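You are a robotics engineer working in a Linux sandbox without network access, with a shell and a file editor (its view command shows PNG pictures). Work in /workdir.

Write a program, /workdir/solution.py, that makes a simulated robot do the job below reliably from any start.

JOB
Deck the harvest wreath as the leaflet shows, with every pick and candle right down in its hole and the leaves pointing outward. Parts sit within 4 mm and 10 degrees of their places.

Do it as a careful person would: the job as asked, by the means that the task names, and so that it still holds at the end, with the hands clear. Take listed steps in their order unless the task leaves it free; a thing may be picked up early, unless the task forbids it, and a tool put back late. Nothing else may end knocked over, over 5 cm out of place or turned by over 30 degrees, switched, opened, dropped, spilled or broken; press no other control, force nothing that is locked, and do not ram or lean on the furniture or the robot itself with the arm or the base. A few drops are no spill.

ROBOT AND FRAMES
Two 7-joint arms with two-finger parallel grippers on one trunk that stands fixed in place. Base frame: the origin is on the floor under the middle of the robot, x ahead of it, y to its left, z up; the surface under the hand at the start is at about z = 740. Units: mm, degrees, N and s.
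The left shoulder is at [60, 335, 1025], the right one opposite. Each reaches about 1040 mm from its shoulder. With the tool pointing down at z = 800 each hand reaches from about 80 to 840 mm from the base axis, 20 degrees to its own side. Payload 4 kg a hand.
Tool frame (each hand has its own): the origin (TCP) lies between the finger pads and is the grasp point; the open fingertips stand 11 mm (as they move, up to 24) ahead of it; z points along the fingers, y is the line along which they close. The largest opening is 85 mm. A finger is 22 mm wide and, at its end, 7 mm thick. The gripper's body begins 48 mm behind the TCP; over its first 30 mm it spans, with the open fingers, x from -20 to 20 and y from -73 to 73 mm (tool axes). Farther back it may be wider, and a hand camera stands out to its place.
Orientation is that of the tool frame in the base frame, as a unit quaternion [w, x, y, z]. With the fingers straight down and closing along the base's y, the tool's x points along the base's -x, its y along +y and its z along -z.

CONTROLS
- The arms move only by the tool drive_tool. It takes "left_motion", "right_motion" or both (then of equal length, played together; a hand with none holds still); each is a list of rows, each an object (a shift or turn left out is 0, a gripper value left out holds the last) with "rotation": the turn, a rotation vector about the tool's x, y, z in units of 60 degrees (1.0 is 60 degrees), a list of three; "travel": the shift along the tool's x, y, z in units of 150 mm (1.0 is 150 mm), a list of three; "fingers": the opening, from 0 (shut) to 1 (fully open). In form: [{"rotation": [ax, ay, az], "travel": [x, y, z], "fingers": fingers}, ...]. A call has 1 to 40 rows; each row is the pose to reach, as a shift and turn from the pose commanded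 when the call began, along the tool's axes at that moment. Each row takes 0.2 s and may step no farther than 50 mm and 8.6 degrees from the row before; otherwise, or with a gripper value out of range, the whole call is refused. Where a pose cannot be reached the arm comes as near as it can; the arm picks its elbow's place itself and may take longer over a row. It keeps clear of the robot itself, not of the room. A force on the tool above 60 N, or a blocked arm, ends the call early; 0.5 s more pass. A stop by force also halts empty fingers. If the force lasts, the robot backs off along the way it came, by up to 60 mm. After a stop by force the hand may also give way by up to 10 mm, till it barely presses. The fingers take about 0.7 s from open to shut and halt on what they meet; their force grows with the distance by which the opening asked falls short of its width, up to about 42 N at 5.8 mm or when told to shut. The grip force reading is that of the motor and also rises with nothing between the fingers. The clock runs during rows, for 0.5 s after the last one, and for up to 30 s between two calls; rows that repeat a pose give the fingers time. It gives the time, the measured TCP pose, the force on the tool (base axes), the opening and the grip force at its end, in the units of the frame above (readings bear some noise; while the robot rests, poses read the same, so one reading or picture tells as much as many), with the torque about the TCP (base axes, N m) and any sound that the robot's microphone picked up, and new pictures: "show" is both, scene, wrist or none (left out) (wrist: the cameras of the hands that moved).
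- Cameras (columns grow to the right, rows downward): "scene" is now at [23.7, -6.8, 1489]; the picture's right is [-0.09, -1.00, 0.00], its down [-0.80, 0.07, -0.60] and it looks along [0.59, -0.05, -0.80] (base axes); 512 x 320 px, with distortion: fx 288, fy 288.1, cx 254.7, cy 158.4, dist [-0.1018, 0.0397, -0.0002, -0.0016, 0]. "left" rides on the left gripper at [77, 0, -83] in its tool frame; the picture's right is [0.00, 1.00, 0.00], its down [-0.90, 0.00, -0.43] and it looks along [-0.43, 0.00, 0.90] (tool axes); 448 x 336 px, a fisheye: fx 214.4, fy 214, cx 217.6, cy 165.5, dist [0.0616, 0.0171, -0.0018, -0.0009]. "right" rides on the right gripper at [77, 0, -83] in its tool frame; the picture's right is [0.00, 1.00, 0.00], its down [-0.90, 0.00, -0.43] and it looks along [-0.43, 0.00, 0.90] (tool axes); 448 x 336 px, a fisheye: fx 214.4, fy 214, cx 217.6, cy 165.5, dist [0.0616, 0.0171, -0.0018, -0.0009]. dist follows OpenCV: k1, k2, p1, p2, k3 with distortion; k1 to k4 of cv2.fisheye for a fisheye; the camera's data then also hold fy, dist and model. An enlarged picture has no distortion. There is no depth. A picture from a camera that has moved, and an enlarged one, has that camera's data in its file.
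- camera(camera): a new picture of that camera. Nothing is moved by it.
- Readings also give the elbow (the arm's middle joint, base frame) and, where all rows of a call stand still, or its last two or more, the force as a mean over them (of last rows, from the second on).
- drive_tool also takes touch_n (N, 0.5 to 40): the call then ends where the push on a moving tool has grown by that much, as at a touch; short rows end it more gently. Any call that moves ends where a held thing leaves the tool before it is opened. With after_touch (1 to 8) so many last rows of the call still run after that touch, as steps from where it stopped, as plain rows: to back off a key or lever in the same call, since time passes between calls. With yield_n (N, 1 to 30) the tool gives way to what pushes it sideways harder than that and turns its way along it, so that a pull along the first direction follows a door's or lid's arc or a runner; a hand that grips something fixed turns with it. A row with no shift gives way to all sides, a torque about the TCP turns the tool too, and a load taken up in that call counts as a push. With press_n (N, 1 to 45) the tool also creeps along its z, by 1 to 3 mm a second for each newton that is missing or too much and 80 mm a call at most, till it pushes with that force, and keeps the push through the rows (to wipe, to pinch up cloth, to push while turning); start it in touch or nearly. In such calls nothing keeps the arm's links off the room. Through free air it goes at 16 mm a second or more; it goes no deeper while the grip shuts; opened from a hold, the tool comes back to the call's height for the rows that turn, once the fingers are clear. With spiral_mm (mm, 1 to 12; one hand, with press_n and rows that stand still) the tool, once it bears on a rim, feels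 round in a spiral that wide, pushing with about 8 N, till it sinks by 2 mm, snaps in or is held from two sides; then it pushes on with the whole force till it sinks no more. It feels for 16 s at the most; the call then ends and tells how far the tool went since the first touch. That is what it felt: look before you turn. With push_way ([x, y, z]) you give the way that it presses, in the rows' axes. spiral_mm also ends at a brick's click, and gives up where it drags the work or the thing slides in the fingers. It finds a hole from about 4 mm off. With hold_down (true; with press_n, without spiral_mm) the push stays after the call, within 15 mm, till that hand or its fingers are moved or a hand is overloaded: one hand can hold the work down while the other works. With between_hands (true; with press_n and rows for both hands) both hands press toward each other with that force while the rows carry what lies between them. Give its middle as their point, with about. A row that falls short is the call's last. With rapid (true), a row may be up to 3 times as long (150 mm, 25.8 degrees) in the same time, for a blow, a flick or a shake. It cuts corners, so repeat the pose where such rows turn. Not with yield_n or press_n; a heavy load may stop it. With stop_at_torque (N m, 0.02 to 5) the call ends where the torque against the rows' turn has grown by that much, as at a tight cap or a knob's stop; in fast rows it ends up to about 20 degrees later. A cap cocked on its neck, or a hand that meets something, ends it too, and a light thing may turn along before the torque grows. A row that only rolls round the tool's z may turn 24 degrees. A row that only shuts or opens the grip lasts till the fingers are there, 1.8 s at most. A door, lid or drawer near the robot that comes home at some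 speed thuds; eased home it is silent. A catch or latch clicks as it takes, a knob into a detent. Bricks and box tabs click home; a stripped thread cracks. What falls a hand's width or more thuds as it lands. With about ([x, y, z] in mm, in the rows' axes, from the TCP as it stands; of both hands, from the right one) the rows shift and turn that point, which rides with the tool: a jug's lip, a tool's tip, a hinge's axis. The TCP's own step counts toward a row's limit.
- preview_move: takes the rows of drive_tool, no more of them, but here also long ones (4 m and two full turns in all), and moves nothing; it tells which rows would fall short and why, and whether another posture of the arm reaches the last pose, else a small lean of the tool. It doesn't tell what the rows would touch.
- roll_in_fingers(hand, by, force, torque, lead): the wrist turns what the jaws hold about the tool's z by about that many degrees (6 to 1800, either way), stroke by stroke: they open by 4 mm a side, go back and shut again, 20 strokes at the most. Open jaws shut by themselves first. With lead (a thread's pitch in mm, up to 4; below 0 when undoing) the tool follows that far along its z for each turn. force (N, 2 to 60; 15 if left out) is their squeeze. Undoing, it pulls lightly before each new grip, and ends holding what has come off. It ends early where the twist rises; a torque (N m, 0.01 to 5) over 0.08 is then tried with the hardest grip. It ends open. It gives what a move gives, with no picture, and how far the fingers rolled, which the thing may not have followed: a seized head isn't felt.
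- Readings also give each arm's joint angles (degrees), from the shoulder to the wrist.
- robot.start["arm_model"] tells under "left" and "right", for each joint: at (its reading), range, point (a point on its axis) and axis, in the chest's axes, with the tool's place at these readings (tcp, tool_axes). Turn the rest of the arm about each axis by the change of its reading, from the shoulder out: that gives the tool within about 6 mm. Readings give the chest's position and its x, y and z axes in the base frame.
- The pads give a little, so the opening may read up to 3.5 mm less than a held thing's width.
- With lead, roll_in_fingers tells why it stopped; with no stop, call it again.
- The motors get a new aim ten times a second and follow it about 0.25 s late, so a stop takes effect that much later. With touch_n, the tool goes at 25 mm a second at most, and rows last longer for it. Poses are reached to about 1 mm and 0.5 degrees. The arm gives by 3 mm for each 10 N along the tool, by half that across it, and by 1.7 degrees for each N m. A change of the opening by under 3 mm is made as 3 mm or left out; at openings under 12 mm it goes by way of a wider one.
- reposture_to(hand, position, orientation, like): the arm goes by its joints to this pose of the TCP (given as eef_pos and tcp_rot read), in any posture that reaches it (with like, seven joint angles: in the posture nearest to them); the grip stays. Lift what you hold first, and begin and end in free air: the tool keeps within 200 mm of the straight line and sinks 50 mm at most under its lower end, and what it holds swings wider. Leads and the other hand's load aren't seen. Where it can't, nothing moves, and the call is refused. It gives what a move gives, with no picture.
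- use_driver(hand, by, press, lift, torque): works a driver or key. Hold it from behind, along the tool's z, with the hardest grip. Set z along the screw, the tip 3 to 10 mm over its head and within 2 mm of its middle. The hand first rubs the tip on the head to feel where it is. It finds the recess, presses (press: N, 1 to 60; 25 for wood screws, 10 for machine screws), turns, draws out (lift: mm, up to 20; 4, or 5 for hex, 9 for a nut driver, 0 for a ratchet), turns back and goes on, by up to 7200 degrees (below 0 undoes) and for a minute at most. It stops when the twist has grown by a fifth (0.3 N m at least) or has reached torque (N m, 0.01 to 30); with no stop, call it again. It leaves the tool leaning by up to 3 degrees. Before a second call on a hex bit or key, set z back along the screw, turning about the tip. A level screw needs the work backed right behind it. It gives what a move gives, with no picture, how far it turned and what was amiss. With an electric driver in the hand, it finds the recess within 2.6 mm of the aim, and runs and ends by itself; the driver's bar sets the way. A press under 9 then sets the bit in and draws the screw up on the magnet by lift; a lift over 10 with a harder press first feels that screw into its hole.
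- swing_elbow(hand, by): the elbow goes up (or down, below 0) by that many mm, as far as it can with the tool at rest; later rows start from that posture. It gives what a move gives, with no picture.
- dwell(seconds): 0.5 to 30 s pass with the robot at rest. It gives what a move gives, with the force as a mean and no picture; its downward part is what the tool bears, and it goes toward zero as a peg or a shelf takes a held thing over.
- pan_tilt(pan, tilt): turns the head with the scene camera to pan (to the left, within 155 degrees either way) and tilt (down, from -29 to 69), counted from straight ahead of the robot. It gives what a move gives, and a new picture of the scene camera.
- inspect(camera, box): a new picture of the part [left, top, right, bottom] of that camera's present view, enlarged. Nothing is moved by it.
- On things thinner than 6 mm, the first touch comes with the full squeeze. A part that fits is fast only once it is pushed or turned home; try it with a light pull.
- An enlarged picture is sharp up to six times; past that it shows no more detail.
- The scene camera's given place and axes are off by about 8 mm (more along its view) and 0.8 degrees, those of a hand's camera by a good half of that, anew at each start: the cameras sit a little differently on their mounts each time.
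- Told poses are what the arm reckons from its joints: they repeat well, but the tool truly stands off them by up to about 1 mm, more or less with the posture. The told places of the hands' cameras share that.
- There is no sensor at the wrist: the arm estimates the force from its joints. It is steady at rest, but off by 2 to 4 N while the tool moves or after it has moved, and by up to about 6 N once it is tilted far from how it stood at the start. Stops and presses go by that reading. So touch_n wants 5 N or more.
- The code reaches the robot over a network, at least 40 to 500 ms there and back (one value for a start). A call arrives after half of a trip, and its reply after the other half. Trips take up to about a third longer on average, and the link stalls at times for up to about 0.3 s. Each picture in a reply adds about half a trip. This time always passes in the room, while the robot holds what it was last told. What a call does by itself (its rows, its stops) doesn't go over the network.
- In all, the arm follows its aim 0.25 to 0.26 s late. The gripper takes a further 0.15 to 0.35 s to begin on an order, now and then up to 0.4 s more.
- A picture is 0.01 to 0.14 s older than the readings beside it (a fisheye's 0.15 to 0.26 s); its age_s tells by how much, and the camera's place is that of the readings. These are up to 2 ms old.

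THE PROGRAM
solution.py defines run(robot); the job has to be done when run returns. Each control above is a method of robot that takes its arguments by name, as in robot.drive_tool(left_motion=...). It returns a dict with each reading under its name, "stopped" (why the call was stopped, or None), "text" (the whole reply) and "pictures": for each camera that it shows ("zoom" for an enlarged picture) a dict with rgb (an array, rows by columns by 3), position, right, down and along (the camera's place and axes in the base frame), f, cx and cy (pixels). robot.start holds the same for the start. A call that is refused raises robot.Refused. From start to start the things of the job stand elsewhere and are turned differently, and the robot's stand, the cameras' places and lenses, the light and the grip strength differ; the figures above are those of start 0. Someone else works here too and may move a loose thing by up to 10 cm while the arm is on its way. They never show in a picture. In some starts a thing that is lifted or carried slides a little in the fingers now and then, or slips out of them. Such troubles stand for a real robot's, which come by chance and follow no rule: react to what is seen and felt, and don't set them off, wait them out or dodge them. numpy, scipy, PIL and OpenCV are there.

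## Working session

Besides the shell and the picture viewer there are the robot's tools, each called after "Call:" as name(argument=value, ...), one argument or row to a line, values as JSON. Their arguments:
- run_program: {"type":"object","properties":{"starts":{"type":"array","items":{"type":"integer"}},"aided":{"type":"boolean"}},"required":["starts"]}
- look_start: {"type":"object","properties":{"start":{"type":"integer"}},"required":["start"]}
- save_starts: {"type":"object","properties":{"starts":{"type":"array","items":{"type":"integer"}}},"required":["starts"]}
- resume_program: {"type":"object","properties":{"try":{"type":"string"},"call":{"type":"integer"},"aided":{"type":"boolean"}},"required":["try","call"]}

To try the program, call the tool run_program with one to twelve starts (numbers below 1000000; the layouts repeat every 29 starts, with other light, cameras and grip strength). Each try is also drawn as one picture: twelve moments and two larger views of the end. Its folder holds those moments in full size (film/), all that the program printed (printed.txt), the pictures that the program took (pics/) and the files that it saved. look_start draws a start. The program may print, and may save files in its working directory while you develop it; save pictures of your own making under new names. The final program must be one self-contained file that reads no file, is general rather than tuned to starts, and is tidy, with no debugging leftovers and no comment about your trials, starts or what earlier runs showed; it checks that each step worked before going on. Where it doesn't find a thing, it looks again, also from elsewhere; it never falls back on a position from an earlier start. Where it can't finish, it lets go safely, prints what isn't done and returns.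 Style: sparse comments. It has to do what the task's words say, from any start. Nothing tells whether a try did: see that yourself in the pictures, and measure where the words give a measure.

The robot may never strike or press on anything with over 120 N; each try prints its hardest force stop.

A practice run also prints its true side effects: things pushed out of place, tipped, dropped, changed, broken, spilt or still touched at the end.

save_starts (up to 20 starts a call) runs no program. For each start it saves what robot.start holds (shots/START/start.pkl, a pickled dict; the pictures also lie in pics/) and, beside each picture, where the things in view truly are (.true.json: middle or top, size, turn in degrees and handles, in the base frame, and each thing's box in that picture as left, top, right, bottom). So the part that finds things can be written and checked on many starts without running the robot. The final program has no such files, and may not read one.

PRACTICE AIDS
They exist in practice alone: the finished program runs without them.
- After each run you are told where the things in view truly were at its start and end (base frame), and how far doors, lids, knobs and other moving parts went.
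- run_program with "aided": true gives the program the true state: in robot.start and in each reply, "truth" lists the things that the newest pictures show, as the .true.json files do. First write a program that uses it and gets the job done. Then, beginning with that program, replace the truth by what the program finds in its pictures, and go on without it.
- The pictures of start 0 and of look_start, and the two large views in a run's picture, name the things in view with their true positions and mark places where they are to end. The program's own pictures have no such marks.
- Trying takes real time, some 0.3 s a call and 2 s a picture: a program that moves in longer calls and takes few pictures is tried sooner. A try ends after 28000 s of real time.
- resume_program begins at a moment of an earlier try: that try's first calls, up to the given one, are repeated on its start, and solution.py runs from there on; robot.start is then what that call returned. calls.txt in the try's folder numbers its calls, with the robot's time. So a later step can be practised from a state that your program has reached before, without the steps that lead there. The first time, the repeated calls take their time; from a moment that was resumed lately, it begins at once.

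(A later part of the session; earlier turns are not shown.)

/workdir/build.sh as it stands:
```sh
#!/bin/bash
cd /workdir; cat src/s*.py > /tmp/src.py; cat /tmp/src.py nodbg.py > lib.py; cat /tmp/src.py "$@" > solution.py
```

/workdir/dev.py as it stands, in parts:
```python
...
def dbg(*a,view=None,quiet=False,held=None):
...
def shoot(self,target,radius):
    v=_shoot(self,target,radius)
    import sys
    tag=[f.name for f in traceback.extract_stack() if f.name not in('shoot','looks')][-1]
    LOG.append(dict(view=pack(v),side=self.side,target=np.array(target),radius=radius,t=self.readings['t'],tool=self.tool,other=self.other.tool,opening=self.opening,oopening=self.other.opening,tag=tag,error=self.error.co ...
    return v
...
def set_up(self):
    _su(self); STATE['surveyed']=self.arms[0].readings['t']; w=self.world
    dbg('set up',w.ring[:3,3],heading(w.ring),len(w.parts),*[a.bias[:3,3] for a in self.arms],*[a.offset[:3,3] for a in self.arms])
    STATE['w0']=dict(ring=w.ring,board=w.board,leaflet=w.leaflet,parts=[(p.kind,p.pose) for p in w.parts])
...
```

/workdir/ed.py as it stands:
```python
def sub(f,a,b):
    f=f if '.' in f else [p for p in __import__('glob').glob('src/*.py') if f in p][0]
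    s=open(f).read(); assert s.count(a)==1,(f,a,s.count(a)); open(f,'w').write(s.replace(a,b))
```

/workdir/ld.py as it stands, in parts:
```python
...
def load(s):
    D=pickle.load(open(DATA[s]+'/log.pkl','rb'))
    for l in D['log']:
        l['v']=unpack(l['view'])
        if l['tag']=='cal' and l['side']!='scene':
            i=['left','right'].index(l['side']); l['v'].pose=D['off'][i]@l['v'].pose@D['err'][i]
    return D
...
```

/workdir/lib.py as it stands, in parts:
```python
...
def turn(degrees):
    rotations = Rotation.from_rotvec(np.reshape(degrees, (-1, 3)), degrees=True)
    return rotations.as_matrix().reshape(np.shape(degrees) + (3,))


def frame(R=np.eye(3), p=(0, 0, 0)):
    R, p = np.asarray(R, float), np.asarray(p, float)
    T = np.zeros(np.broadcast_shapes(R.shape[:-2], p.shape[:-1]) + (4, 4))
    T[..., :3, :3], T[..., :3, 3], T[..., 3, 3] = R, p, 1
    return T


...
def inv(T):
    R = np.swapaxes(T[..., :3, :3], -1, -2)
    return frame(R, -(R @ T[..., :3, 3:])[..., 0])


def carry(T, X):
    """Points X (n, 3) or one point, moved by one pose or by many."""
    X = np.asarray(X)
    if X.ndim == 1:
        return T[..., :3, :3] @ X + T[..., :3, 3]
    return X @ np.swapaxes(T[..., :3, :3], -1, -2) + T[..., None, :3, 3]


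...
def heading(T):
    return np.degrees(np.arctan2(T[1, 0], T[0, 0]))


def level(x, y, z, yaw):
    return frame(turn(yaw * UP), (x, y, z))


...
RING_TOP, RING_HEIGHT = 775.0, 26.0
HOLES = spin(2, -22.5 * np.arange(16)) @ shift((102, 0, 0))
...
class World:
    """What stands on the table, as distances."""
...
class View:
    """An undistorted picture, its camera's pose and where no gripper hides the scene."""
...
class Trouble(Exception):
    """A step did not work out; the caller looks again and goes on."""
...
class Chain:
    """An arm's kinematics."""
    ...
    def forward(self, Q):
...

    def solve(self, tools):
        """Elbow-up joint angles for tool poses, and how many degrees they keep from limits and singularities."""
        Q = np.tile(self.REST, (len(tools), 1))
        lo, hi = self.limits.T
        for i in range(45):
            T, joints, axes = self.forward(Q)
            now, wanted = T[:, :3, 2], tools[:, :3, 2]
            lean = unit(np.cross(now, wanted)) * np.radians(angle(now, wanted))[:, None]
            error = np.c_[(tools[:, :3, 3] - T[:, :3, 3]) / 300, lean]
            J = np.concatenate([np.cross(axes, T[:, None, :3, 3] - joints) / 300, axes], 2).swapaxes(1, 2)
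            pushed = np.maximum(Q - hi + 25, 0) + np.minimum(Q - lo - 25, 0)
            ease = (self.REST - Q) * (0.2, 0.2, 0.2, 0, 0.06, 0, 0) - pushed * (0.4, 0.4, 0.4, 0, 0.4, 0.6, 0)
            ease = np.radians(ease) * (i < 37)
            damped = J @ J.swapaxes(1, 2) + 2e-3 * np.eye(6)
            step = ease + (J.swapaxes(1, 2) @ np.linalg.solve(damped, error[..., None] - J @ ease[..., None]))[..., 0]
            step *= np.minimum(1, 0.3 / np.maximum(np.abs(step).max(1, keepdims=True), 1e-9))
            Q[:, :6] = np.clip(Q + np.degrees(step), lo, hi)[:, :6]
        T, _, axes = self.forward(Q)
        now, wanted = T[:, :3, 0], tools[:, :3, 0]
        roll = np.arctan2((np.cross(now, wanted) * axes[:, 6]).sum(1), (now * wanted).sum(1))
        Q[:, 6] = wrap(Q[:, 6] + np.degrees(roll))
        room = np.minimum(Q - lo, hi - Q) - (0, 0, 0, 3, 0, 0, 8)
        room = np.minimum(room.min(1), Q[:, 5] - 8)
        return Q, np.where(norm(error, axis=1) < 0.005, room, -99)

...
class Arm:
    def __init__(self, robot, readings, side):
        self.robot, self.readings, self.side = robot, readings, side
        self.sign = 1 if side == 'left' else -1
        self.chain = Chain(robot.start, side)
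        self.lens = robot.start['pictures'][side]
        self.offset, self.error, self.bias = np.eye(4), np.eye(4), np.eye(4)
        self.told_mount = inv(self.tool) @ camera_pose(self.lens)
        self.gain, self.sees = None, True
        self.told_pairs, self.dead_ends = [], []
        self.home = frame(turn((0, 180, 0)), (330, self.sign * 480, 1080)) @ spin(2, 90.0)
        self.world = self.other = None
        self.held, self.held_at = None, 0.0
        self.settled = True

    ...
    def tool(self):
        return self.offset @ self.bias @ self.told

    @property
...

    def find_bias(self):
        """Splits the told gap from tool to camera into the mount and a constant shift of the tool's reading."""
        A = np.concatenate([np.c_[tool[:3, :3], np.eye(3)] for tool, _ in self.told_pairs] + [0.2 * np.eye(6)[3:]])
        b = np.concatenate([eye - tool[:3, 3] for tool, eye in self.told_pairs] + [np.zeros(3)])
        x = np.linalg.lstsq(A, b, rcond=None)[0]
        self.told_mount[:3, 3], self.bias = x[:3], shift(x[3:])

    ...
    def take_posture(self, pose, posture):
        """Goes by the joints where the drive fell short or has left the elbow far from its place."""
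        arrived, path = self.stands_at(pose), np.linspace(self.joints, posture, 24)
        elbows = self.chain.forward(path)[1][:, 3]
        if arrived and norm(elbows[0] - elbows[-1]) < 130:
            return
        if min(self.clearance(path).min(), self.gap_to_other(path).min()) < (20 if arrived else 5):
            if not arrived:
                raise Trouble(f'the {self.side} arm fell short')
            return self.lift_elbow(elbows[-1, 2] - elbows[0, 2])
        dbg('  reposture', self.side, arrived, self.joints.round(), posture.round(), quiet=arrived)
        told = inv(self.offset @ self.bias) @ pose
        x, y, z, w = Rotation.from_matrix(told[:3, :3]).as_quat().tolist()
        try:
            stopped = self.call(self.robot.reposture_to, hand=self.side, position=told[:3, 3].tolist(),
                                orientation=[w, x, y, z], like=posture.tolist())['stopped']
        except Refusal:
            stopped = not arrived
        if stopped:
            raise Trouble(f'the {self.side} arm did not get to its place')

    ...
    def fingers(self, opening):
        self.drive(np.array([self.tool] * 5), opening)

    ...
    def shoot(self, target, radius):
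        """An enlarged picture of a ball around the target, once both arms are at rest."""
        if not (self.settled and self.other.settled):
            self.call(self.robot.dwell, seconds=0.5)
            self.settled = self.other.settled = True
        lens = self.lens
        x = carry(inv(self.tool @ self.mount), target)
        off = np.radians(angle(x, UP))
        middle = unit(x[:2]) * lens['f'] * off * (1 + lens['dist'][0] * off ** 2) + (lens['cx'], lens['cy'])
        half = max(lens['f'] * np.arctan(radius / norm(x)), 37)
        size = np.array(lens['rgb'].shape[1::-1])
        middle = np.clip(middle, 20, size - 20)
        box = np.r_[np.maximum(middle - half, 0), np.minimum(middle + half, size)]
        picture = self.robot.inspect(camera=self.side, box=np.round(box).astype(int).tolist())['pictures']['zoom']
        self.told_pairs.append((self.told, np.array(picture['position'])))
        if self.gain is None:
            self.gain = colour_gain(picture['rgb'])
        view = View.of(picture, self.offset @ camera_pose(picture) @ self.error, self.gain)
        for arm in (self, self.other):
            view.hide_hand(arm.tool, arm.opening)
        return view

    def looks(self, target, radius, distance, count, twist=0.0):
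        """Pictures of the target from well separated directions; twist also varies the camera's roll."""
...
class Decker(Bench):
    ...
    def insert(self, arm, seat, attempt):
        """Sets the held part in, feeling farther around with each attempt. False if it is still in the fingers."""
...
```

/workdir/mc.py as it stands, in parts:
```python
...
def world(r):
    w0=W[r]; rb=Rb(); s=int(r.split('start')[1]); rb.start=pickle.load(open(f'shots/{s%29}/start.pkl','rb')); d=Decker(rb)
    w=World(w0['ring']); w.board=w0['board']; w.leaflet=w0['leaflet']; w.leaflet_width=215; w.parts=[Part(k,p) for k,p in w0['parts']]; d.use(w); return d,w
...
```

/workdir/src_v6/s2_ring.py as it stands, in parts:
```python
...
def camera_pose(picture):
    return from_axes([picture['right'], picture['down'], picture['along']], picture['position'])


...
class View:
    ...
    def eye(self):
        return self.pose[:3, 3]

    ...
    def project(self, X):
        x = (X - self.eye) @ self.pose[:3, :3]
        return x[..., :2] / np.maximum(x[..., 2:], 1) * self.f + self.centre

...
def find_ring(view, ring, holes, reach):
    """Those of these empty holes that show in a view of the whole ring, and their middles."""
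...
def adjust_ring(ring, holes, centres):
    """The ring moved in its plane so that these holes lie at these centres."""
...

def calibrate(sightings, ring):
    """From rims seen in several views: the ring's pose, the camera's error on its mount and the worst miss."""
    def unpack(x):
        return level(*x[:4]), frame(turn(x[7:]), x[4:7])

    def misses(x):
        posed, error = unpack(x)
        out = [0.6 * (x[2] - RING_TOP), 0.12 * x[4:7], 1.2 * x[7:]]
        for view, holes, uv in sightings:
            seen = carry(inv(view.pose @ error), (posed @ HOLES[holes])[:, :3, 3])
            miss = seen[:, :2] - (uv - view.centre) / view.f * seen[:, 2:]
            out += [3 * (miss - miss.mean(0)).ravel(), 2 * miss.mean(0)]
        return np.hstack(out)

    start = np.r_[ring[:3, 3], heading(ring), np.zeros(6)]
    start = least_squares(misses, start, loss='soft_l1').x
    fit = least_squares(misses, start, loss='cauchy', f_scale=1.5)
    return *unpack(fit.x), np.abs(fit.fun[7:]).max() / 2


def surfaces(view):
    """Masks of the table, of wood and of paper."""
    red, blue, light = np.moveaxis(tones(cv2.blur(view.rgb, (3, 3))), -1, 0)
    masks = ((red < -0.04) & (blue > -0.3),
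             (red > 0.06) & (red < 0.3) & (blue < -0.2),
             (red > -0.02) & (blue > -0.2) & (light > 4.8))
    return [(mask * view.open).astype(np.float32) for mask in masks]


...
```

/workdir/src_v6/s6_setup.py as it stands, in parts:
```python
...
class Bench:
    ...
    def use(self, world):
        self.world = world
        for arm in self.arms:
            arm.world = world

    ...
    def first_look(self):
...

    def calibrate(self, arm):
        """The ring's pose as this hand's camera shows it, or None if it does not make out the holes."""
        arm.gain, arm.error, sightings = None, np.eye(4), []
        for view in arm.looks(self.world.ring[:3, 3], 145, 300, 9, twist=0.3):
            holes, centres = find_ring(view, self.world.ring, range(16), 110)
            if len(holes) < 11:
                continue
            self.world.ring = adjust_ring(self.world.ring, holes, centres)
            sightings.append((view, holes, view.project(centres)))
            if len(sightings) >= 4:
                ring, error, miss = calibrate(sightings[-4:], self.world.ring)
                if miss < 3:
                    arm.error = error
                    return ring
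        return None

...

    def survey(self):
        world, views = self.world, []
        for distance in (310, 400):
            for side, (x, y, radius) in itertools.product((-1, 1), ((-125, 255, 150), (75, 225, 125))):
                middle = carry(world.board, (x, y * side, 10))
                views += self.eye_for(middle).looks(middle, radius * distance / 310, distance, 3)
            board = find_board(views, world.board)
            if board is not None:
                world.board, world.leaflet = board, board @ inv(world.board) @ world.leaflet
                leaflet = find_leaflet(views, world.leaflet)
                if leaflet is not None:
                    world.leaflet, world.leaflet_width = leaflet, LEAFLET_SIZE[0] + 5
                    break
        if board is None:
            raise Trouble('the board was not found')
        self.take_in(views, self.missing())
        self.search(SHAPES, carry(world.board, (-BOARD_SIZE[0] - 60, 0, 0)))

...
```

```bash
cd /workdir && export OMP_NUM_THREADS=1 && cat ed.py && grep -n "offset\b" src/*.py | grep -v "s3_\|s2_" ; python - <<'EOF'
from ed import sub
import re
s=open('src/s2_ring.py').read()
a=s.index('def calibrate('); b=s.index('def surfaces(')
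new='''def calibrate(sightings, ring):
    """From the rims that each arm saw in several postures: the ring's pose, the arms' errors and the worst miss.

    An arm's errors are that of its camera on the mount and those of its joint readings.
    """
    def errors(x):
        return {arm: (frame(turn(y[3:6]), y[:3]), y[6:]) for arm, y in zip(sightings, x[4:].reshape(-1, 13))}

    def misses(x):
        mouths, out = (level(*x[:4]) @ HOLES)[:, :3, 3], []
        for arm, (error, skew) in errors(x).items():
            corrections = arm.chain.correction(np.array([joints for joints, *_ in sightings[arm]]), skew)
            for correction, (_, view, holes, uv) in zip(corrections, sightings[arm]):
                seen = carry(inv(correction @ view.pose @ error), mouths[holes])
                miss = seen[:, :2] - (uv - view.centre) / view.f * seen[:, 2:]
                out += [(miss - miss.mean(0)).ravel(), 2 * miss.mean(0)]
        return np.hstack(out)

    def costs(x):
        return np.r_[3 * misses(x), 0.6 * (x[2] - RING_TOP), x[4:] * priors]

    priors = np.tile(np.repeat((0.12, 1.2, 5.0), (3, 3, 7)), len(sightings))
    x = least_squares(costs, np.r_[ring[:3, 3], heading(ring), 0 * priors], loss='soft_l1', max_nfev=40).x
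    return level(*x[:4]), errors(x), np.abs(misses(x)).max()


'''
open('src/s2_ring.py','w').write(s[:a]+new+s[b:])
sub('s4','''    def solve(self, tools):''','''    def correction(self, Q, skew):
        """What takes the told poses to the true ones in these postures, if the joints stand so far off their readings."""
        return self.forward(Q + skew)[0] @ inv(self.forward(Q)[0])

    def solve(self, tools):''')
sub('s4','self.offset, self.error, self.bias = np.eye(4), np.eye(4), np.eye(4)','self.skew, self.error, self.bias = np.zeros(7), np.eye(4), np.eye(4)')
sub('s4','''        return self.offset @ self.bias @ self.told
''','''        return self.correction(self.joints) @ self.bias @ self.told
''')
sub('s4','''    def find_bias(self):''','''    def correction(self, posture):
        return self.chain.correction(posture[None], self.skew)[0]

    def find_bias(self):''')
sub('s4','told = inv(self.offset @ self.bias) @ pose','told = inv(self.correction(posture) @ self.bias) @ pose')
sub('s4','self.offset @ camera_pose(picture) @ self.error','self.correction(self.joints) @ camera_pose(picture) @ self.error')
s=open('src/s6_setup.py').read()
a=s.index('    def calibrate(self, arm):'); b=s.index('    def survey(self):')
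new='''    def sight_ring(self, arm):
        """The ring's holes as this hand's camera shows them in eight postures, or None if it does not make them out."""
        arm.gain, sightings = None, []
        for count, view in enumerate(arm.looks(self.world.ring[:3, 3], 145, 300, 16, twist=0.3)):
            holes, centres = find_ring(view, self.world.ring, range(16), 110)
            if len(holes) >= 11:
                self.world.ring = adjust_ring(self.world.ring, holes, centres)
                sightings = sightings[-7:] + [(arm.joints, view, holes, view.project(centres))]
                dbg('sighting', arm.side, len(holes), len(sightings) > 7 and calibrate({arm: sightings}, self.world.ring)[2], quiet=True)
                if len(sightings) == 8 and calibrate({arm: sightings}, self.world.ring)[2] < 2:
                    return sightings
            elif count > 4 and not sightings:
                break
        return None

    def set_up(self):
        for arm in self.arms:
            arm.fingers(85)
        # After a second try, one hand's camera will do.
        for needed in (2, 1, 1):
            self.first_look()
            sightings = {arm: seen for arm in self.arms if (seen := self.sight_ring(arm))}
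            if len(sightings) >= needed:
                ring, errors, miss = calibrate(sightings, self.world.ring)
                dbg('calibrated', miss, *[x for error, skew in errors.values() for x in (error[:3, 3], skew)])
                if miss < 2.5:
                    break
        else:
            raise Trouble("the ring's holes were not found")
        self.use(World(ring))
        for arm in self.arms:
            arm.sees = arm in errors
            arm.error, arm.skew = errors.get(arm, (arm.error, arm.skew))
            arm.find_bias()
        self.survey()

'''
open('src/s6_setup.py','w').write(s[:a]+new+s[b:])
d=open('dev.py').read().replace(",*[a.offset[:3,3] for a in self.arms]","").replace("error=self.error.copy()","error=self.error.copy(),q=self.joints")
open('dev.py','w').write(d)
EOF
grep -n "\.offset" src/*.py dev.py sm.py; awk 'length>120 && !/dbg\(/' src/*.py; cat sm.py
```

```text
def sub(f,a,b):
    f=f if '.' in f else [p for p in __import__('glob').glob('src/*.py') if f in p][0]
    s=open(f).read(); assert s.count(a)==1,(f,a,s.count(a)); open(f,'w').write(s.replace(a,b))
src/s4_arm.py:81:        self.offset, self.error, self.bias = np.eye(4), np.eye(4), np.eye(4)
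src/s4_arm.py:97:        return self.offset @ self.bias @ self.told
src/s4_arm.py:183:        told = inv(self.offset @ self.bias) @ pose
src/s4_arm.py:318:        view = View.of(picture, self.offset @ camera_pose(picture) @ self.error, self.gain)
src/s6_setup.py:82:            arm.offset = shift(middles.mean(0) - rings.get(arm, self.world.ring)[:3, 3])
        """What takes the told poses to the true ones in these postures, if the joints stand so far off their readings."""
# compact summary of runs: sm.py 014 [-v]
import sys,glob,pickle,re,numpy as np
PAT=['orange','red','beeswax','pine','white','yellow','beeswax','pine']*2
Z=dict(orange=783,white=783,red=785,yellow=785,pine=789,beeswax=797)
def judge(things):
    seen={}
    for t in things: seen[(t['name'],tuple(np.round(np.array(t['centre'])/3)))]=t
    T=list(seen.values()); r=[t for t in T if 'ring' in t['name']][0]
    yaw=(r['yaw']+45)%90-45; bad=[]; yaws=[]; worst=0; skipped=0
    for h,k in enumerate(PAT):
        a=yaw-22.5*h; leaf=k in('red','yellow'); rad=120.5 if leaf else 102
        p=np.array(r['centre'][:2])+rad*np.array([np.cos(np.radians(a)),np.sin(np.radians(a))])
        c=[t for t in T if t['name'].startswith(k)]
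        t=min(c,key=lambda t:np.linalg.norm(t['centre'][:2]-p)); e=np.linalg.norm(t['centre'][:2]-p); dz=t['centre'][2]-Z[k]
        ye=(t['yaw']+90-a+180)%360-180 if leaf else 0
        if leaf: yaws.append('%d/%d'%(round(ye),t['tilt']))
        worst=max(worst,abs(dz))
        if k=='pine' and e>60 and len(c)==3 and not skipped: skipped=1; continue
        if e>4 or abs(dz)>2.5 or np.hypot(ye,t['tilt'])>9.5: bad.append(f'{k}{h}:e{e:.0f} dz{dz:.0f} yaw{ye:.0f} t{t["tilt"]}')
    return ('OK ' if not bad else 'BAD '+';'.join(bad))+' leaves '+' '.join(yaws)+' dz %d ring %s'%(worst,r['centre'][:2])
for d in sorted(glob.glob(f'runs/{sys.argv[1]}*'),key=lambda d:int(d.split('start')[1])):
    try: L=open(d+'/dbg.txt').read().splitlines()
    except: print(d,'no dbg'); continue
    n=lambda s:sum(s in l for l in L); s=int(d.split('start')[1])
    try: fin=pickle.load(open(d+'/log.pkl','rb'))['final']; j=judge([t for f in fin for t in f])
    except Exception as e: j='?'
    print(f'{s}(L{s%29}) t{L[-1].split()[0]} pick{n("PICK")} rest{n("lay down")} meas{n(" measure")} miss{sum(" insert" in l and l[0]!="#" for l in L)} reseat{n("RESEAT")} trouble{n("TROUBLE")} lost{n("ring lost")} |',j,'|',open(d+'/printed.txt').read().strip().splitlines()[-1][:60])
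    if '-v' in sys.argv:
        for l in L:
            if l[0]!='#' and re.search(r'TROUBLE|RESEAT| insert|  stop|ring at|rims|reposture| own| seat',l): print('    ',re.sub(r' +',' ',re.sub(r' c *\d+ ',' ',l))[:130])
```

```bash
cd /workdir && export OMP_NUM_THREADS=1 && python - <<'EOF'
from ed import sub
sub('s4','"""What takes the told poses to the true ones in these postures, if the joints stand so far off their readings."""','"""What takes told poses to true ones in these postures, if the joints stand so far off their readings."""')
sub('s6','''                if len(sightings) == 8 and calibrate({arm: sightings}, self.world.ring)[2] < 2:
                    return sightings
            elif count > 4 and not sightings:
                break
''','''            if len(sightings) >= (8 if count < 11 else 4) and calibrate({arm: sightings}, self.world.ring)[2] < 2:
                return sightings
            if count > 4 and not sightings:
                break
''')
sub('s6',"as this hand's camera shows them in eight postures,","as this hand's camera shows them in several postures,")
EOF
awk 'length>120 && !/dbg\(/' src/*.py; ./build.sh dev.py && python - <<'EOF'
import sys; sys.path.insert(0,'.')
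from lib import *
import pickle,time
np.set_printoptions(precision=2,suppress=True,linewidth=200)
class A: pass
for st in (1014,1028):
    C=pickle.load(open(f'runs/038_start{st}/cal.pkl','rb')); S={}
    for side in('left','right'):
        a=A(); a.chain=Chain(C['start'],side); S[a]=[(s['q'],View(np.zeros((2,2,3)),s['f'],s['centre'],s['pose']),s['holes'],s['uv']) for s in C['S'] if s['side']==side][:8]
    t=time.time(); ring,err,miss=calibrate(S,C['ring']); print(ring[:3,3],miss,[(e[:3,3],k) for e,k in err.values()],time.time()-t,[calibrate({a:S[a]},C['ring'])[2] for a in S])
EOF
```

```text
        """The ring's holes as this hand's camera shows them in several postures, or None if it does not make them out."""
[605.44 -13.74 775.4 ] 0.705421923739399 [(array([-1.99,  4.3 ,  2.28]), array([-0.1 ,  0.05, -0.02,  0.  ,  0.02,  0.02,  0.03])), (array([ 0.98,  2.2 , -1.23]), array([ 0.17,  0.23, -0.07, -0.11,  0.21,  0.21,  0.02]))] 0.6412909030914307 [np.float64(0.5910984469237104), np.float64(0.6820850833265855)]
[ 617.05 -127.54  775.44] 0.5366718796922918 [(array([0.96, 4.78, 3.74]), array([-0.1 , -0.01,  0.  , -0.  ,  0.  ,  0.01,  0.03])), (array([ 1.71, -3.31, -3.46]), array([ 0.18, -0.08, -0.15,  0.12,  0.26,  0.1 ,  0.01]))] 0.707176685333252 [np.float64(0.35639012166240835), np.float64(0.5315924710612325)]
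```

```bash
cd /workdir && python - <<'EOF'
from ed import sub
sub('s6',"in several postures, or None if it does not make them out.","in several postures, or None if they are unclear.")
EOF
awk 'length>120 && !/dbg\(/' src/*.py; ./build.sh dev.py
```

```text
(no output)
```

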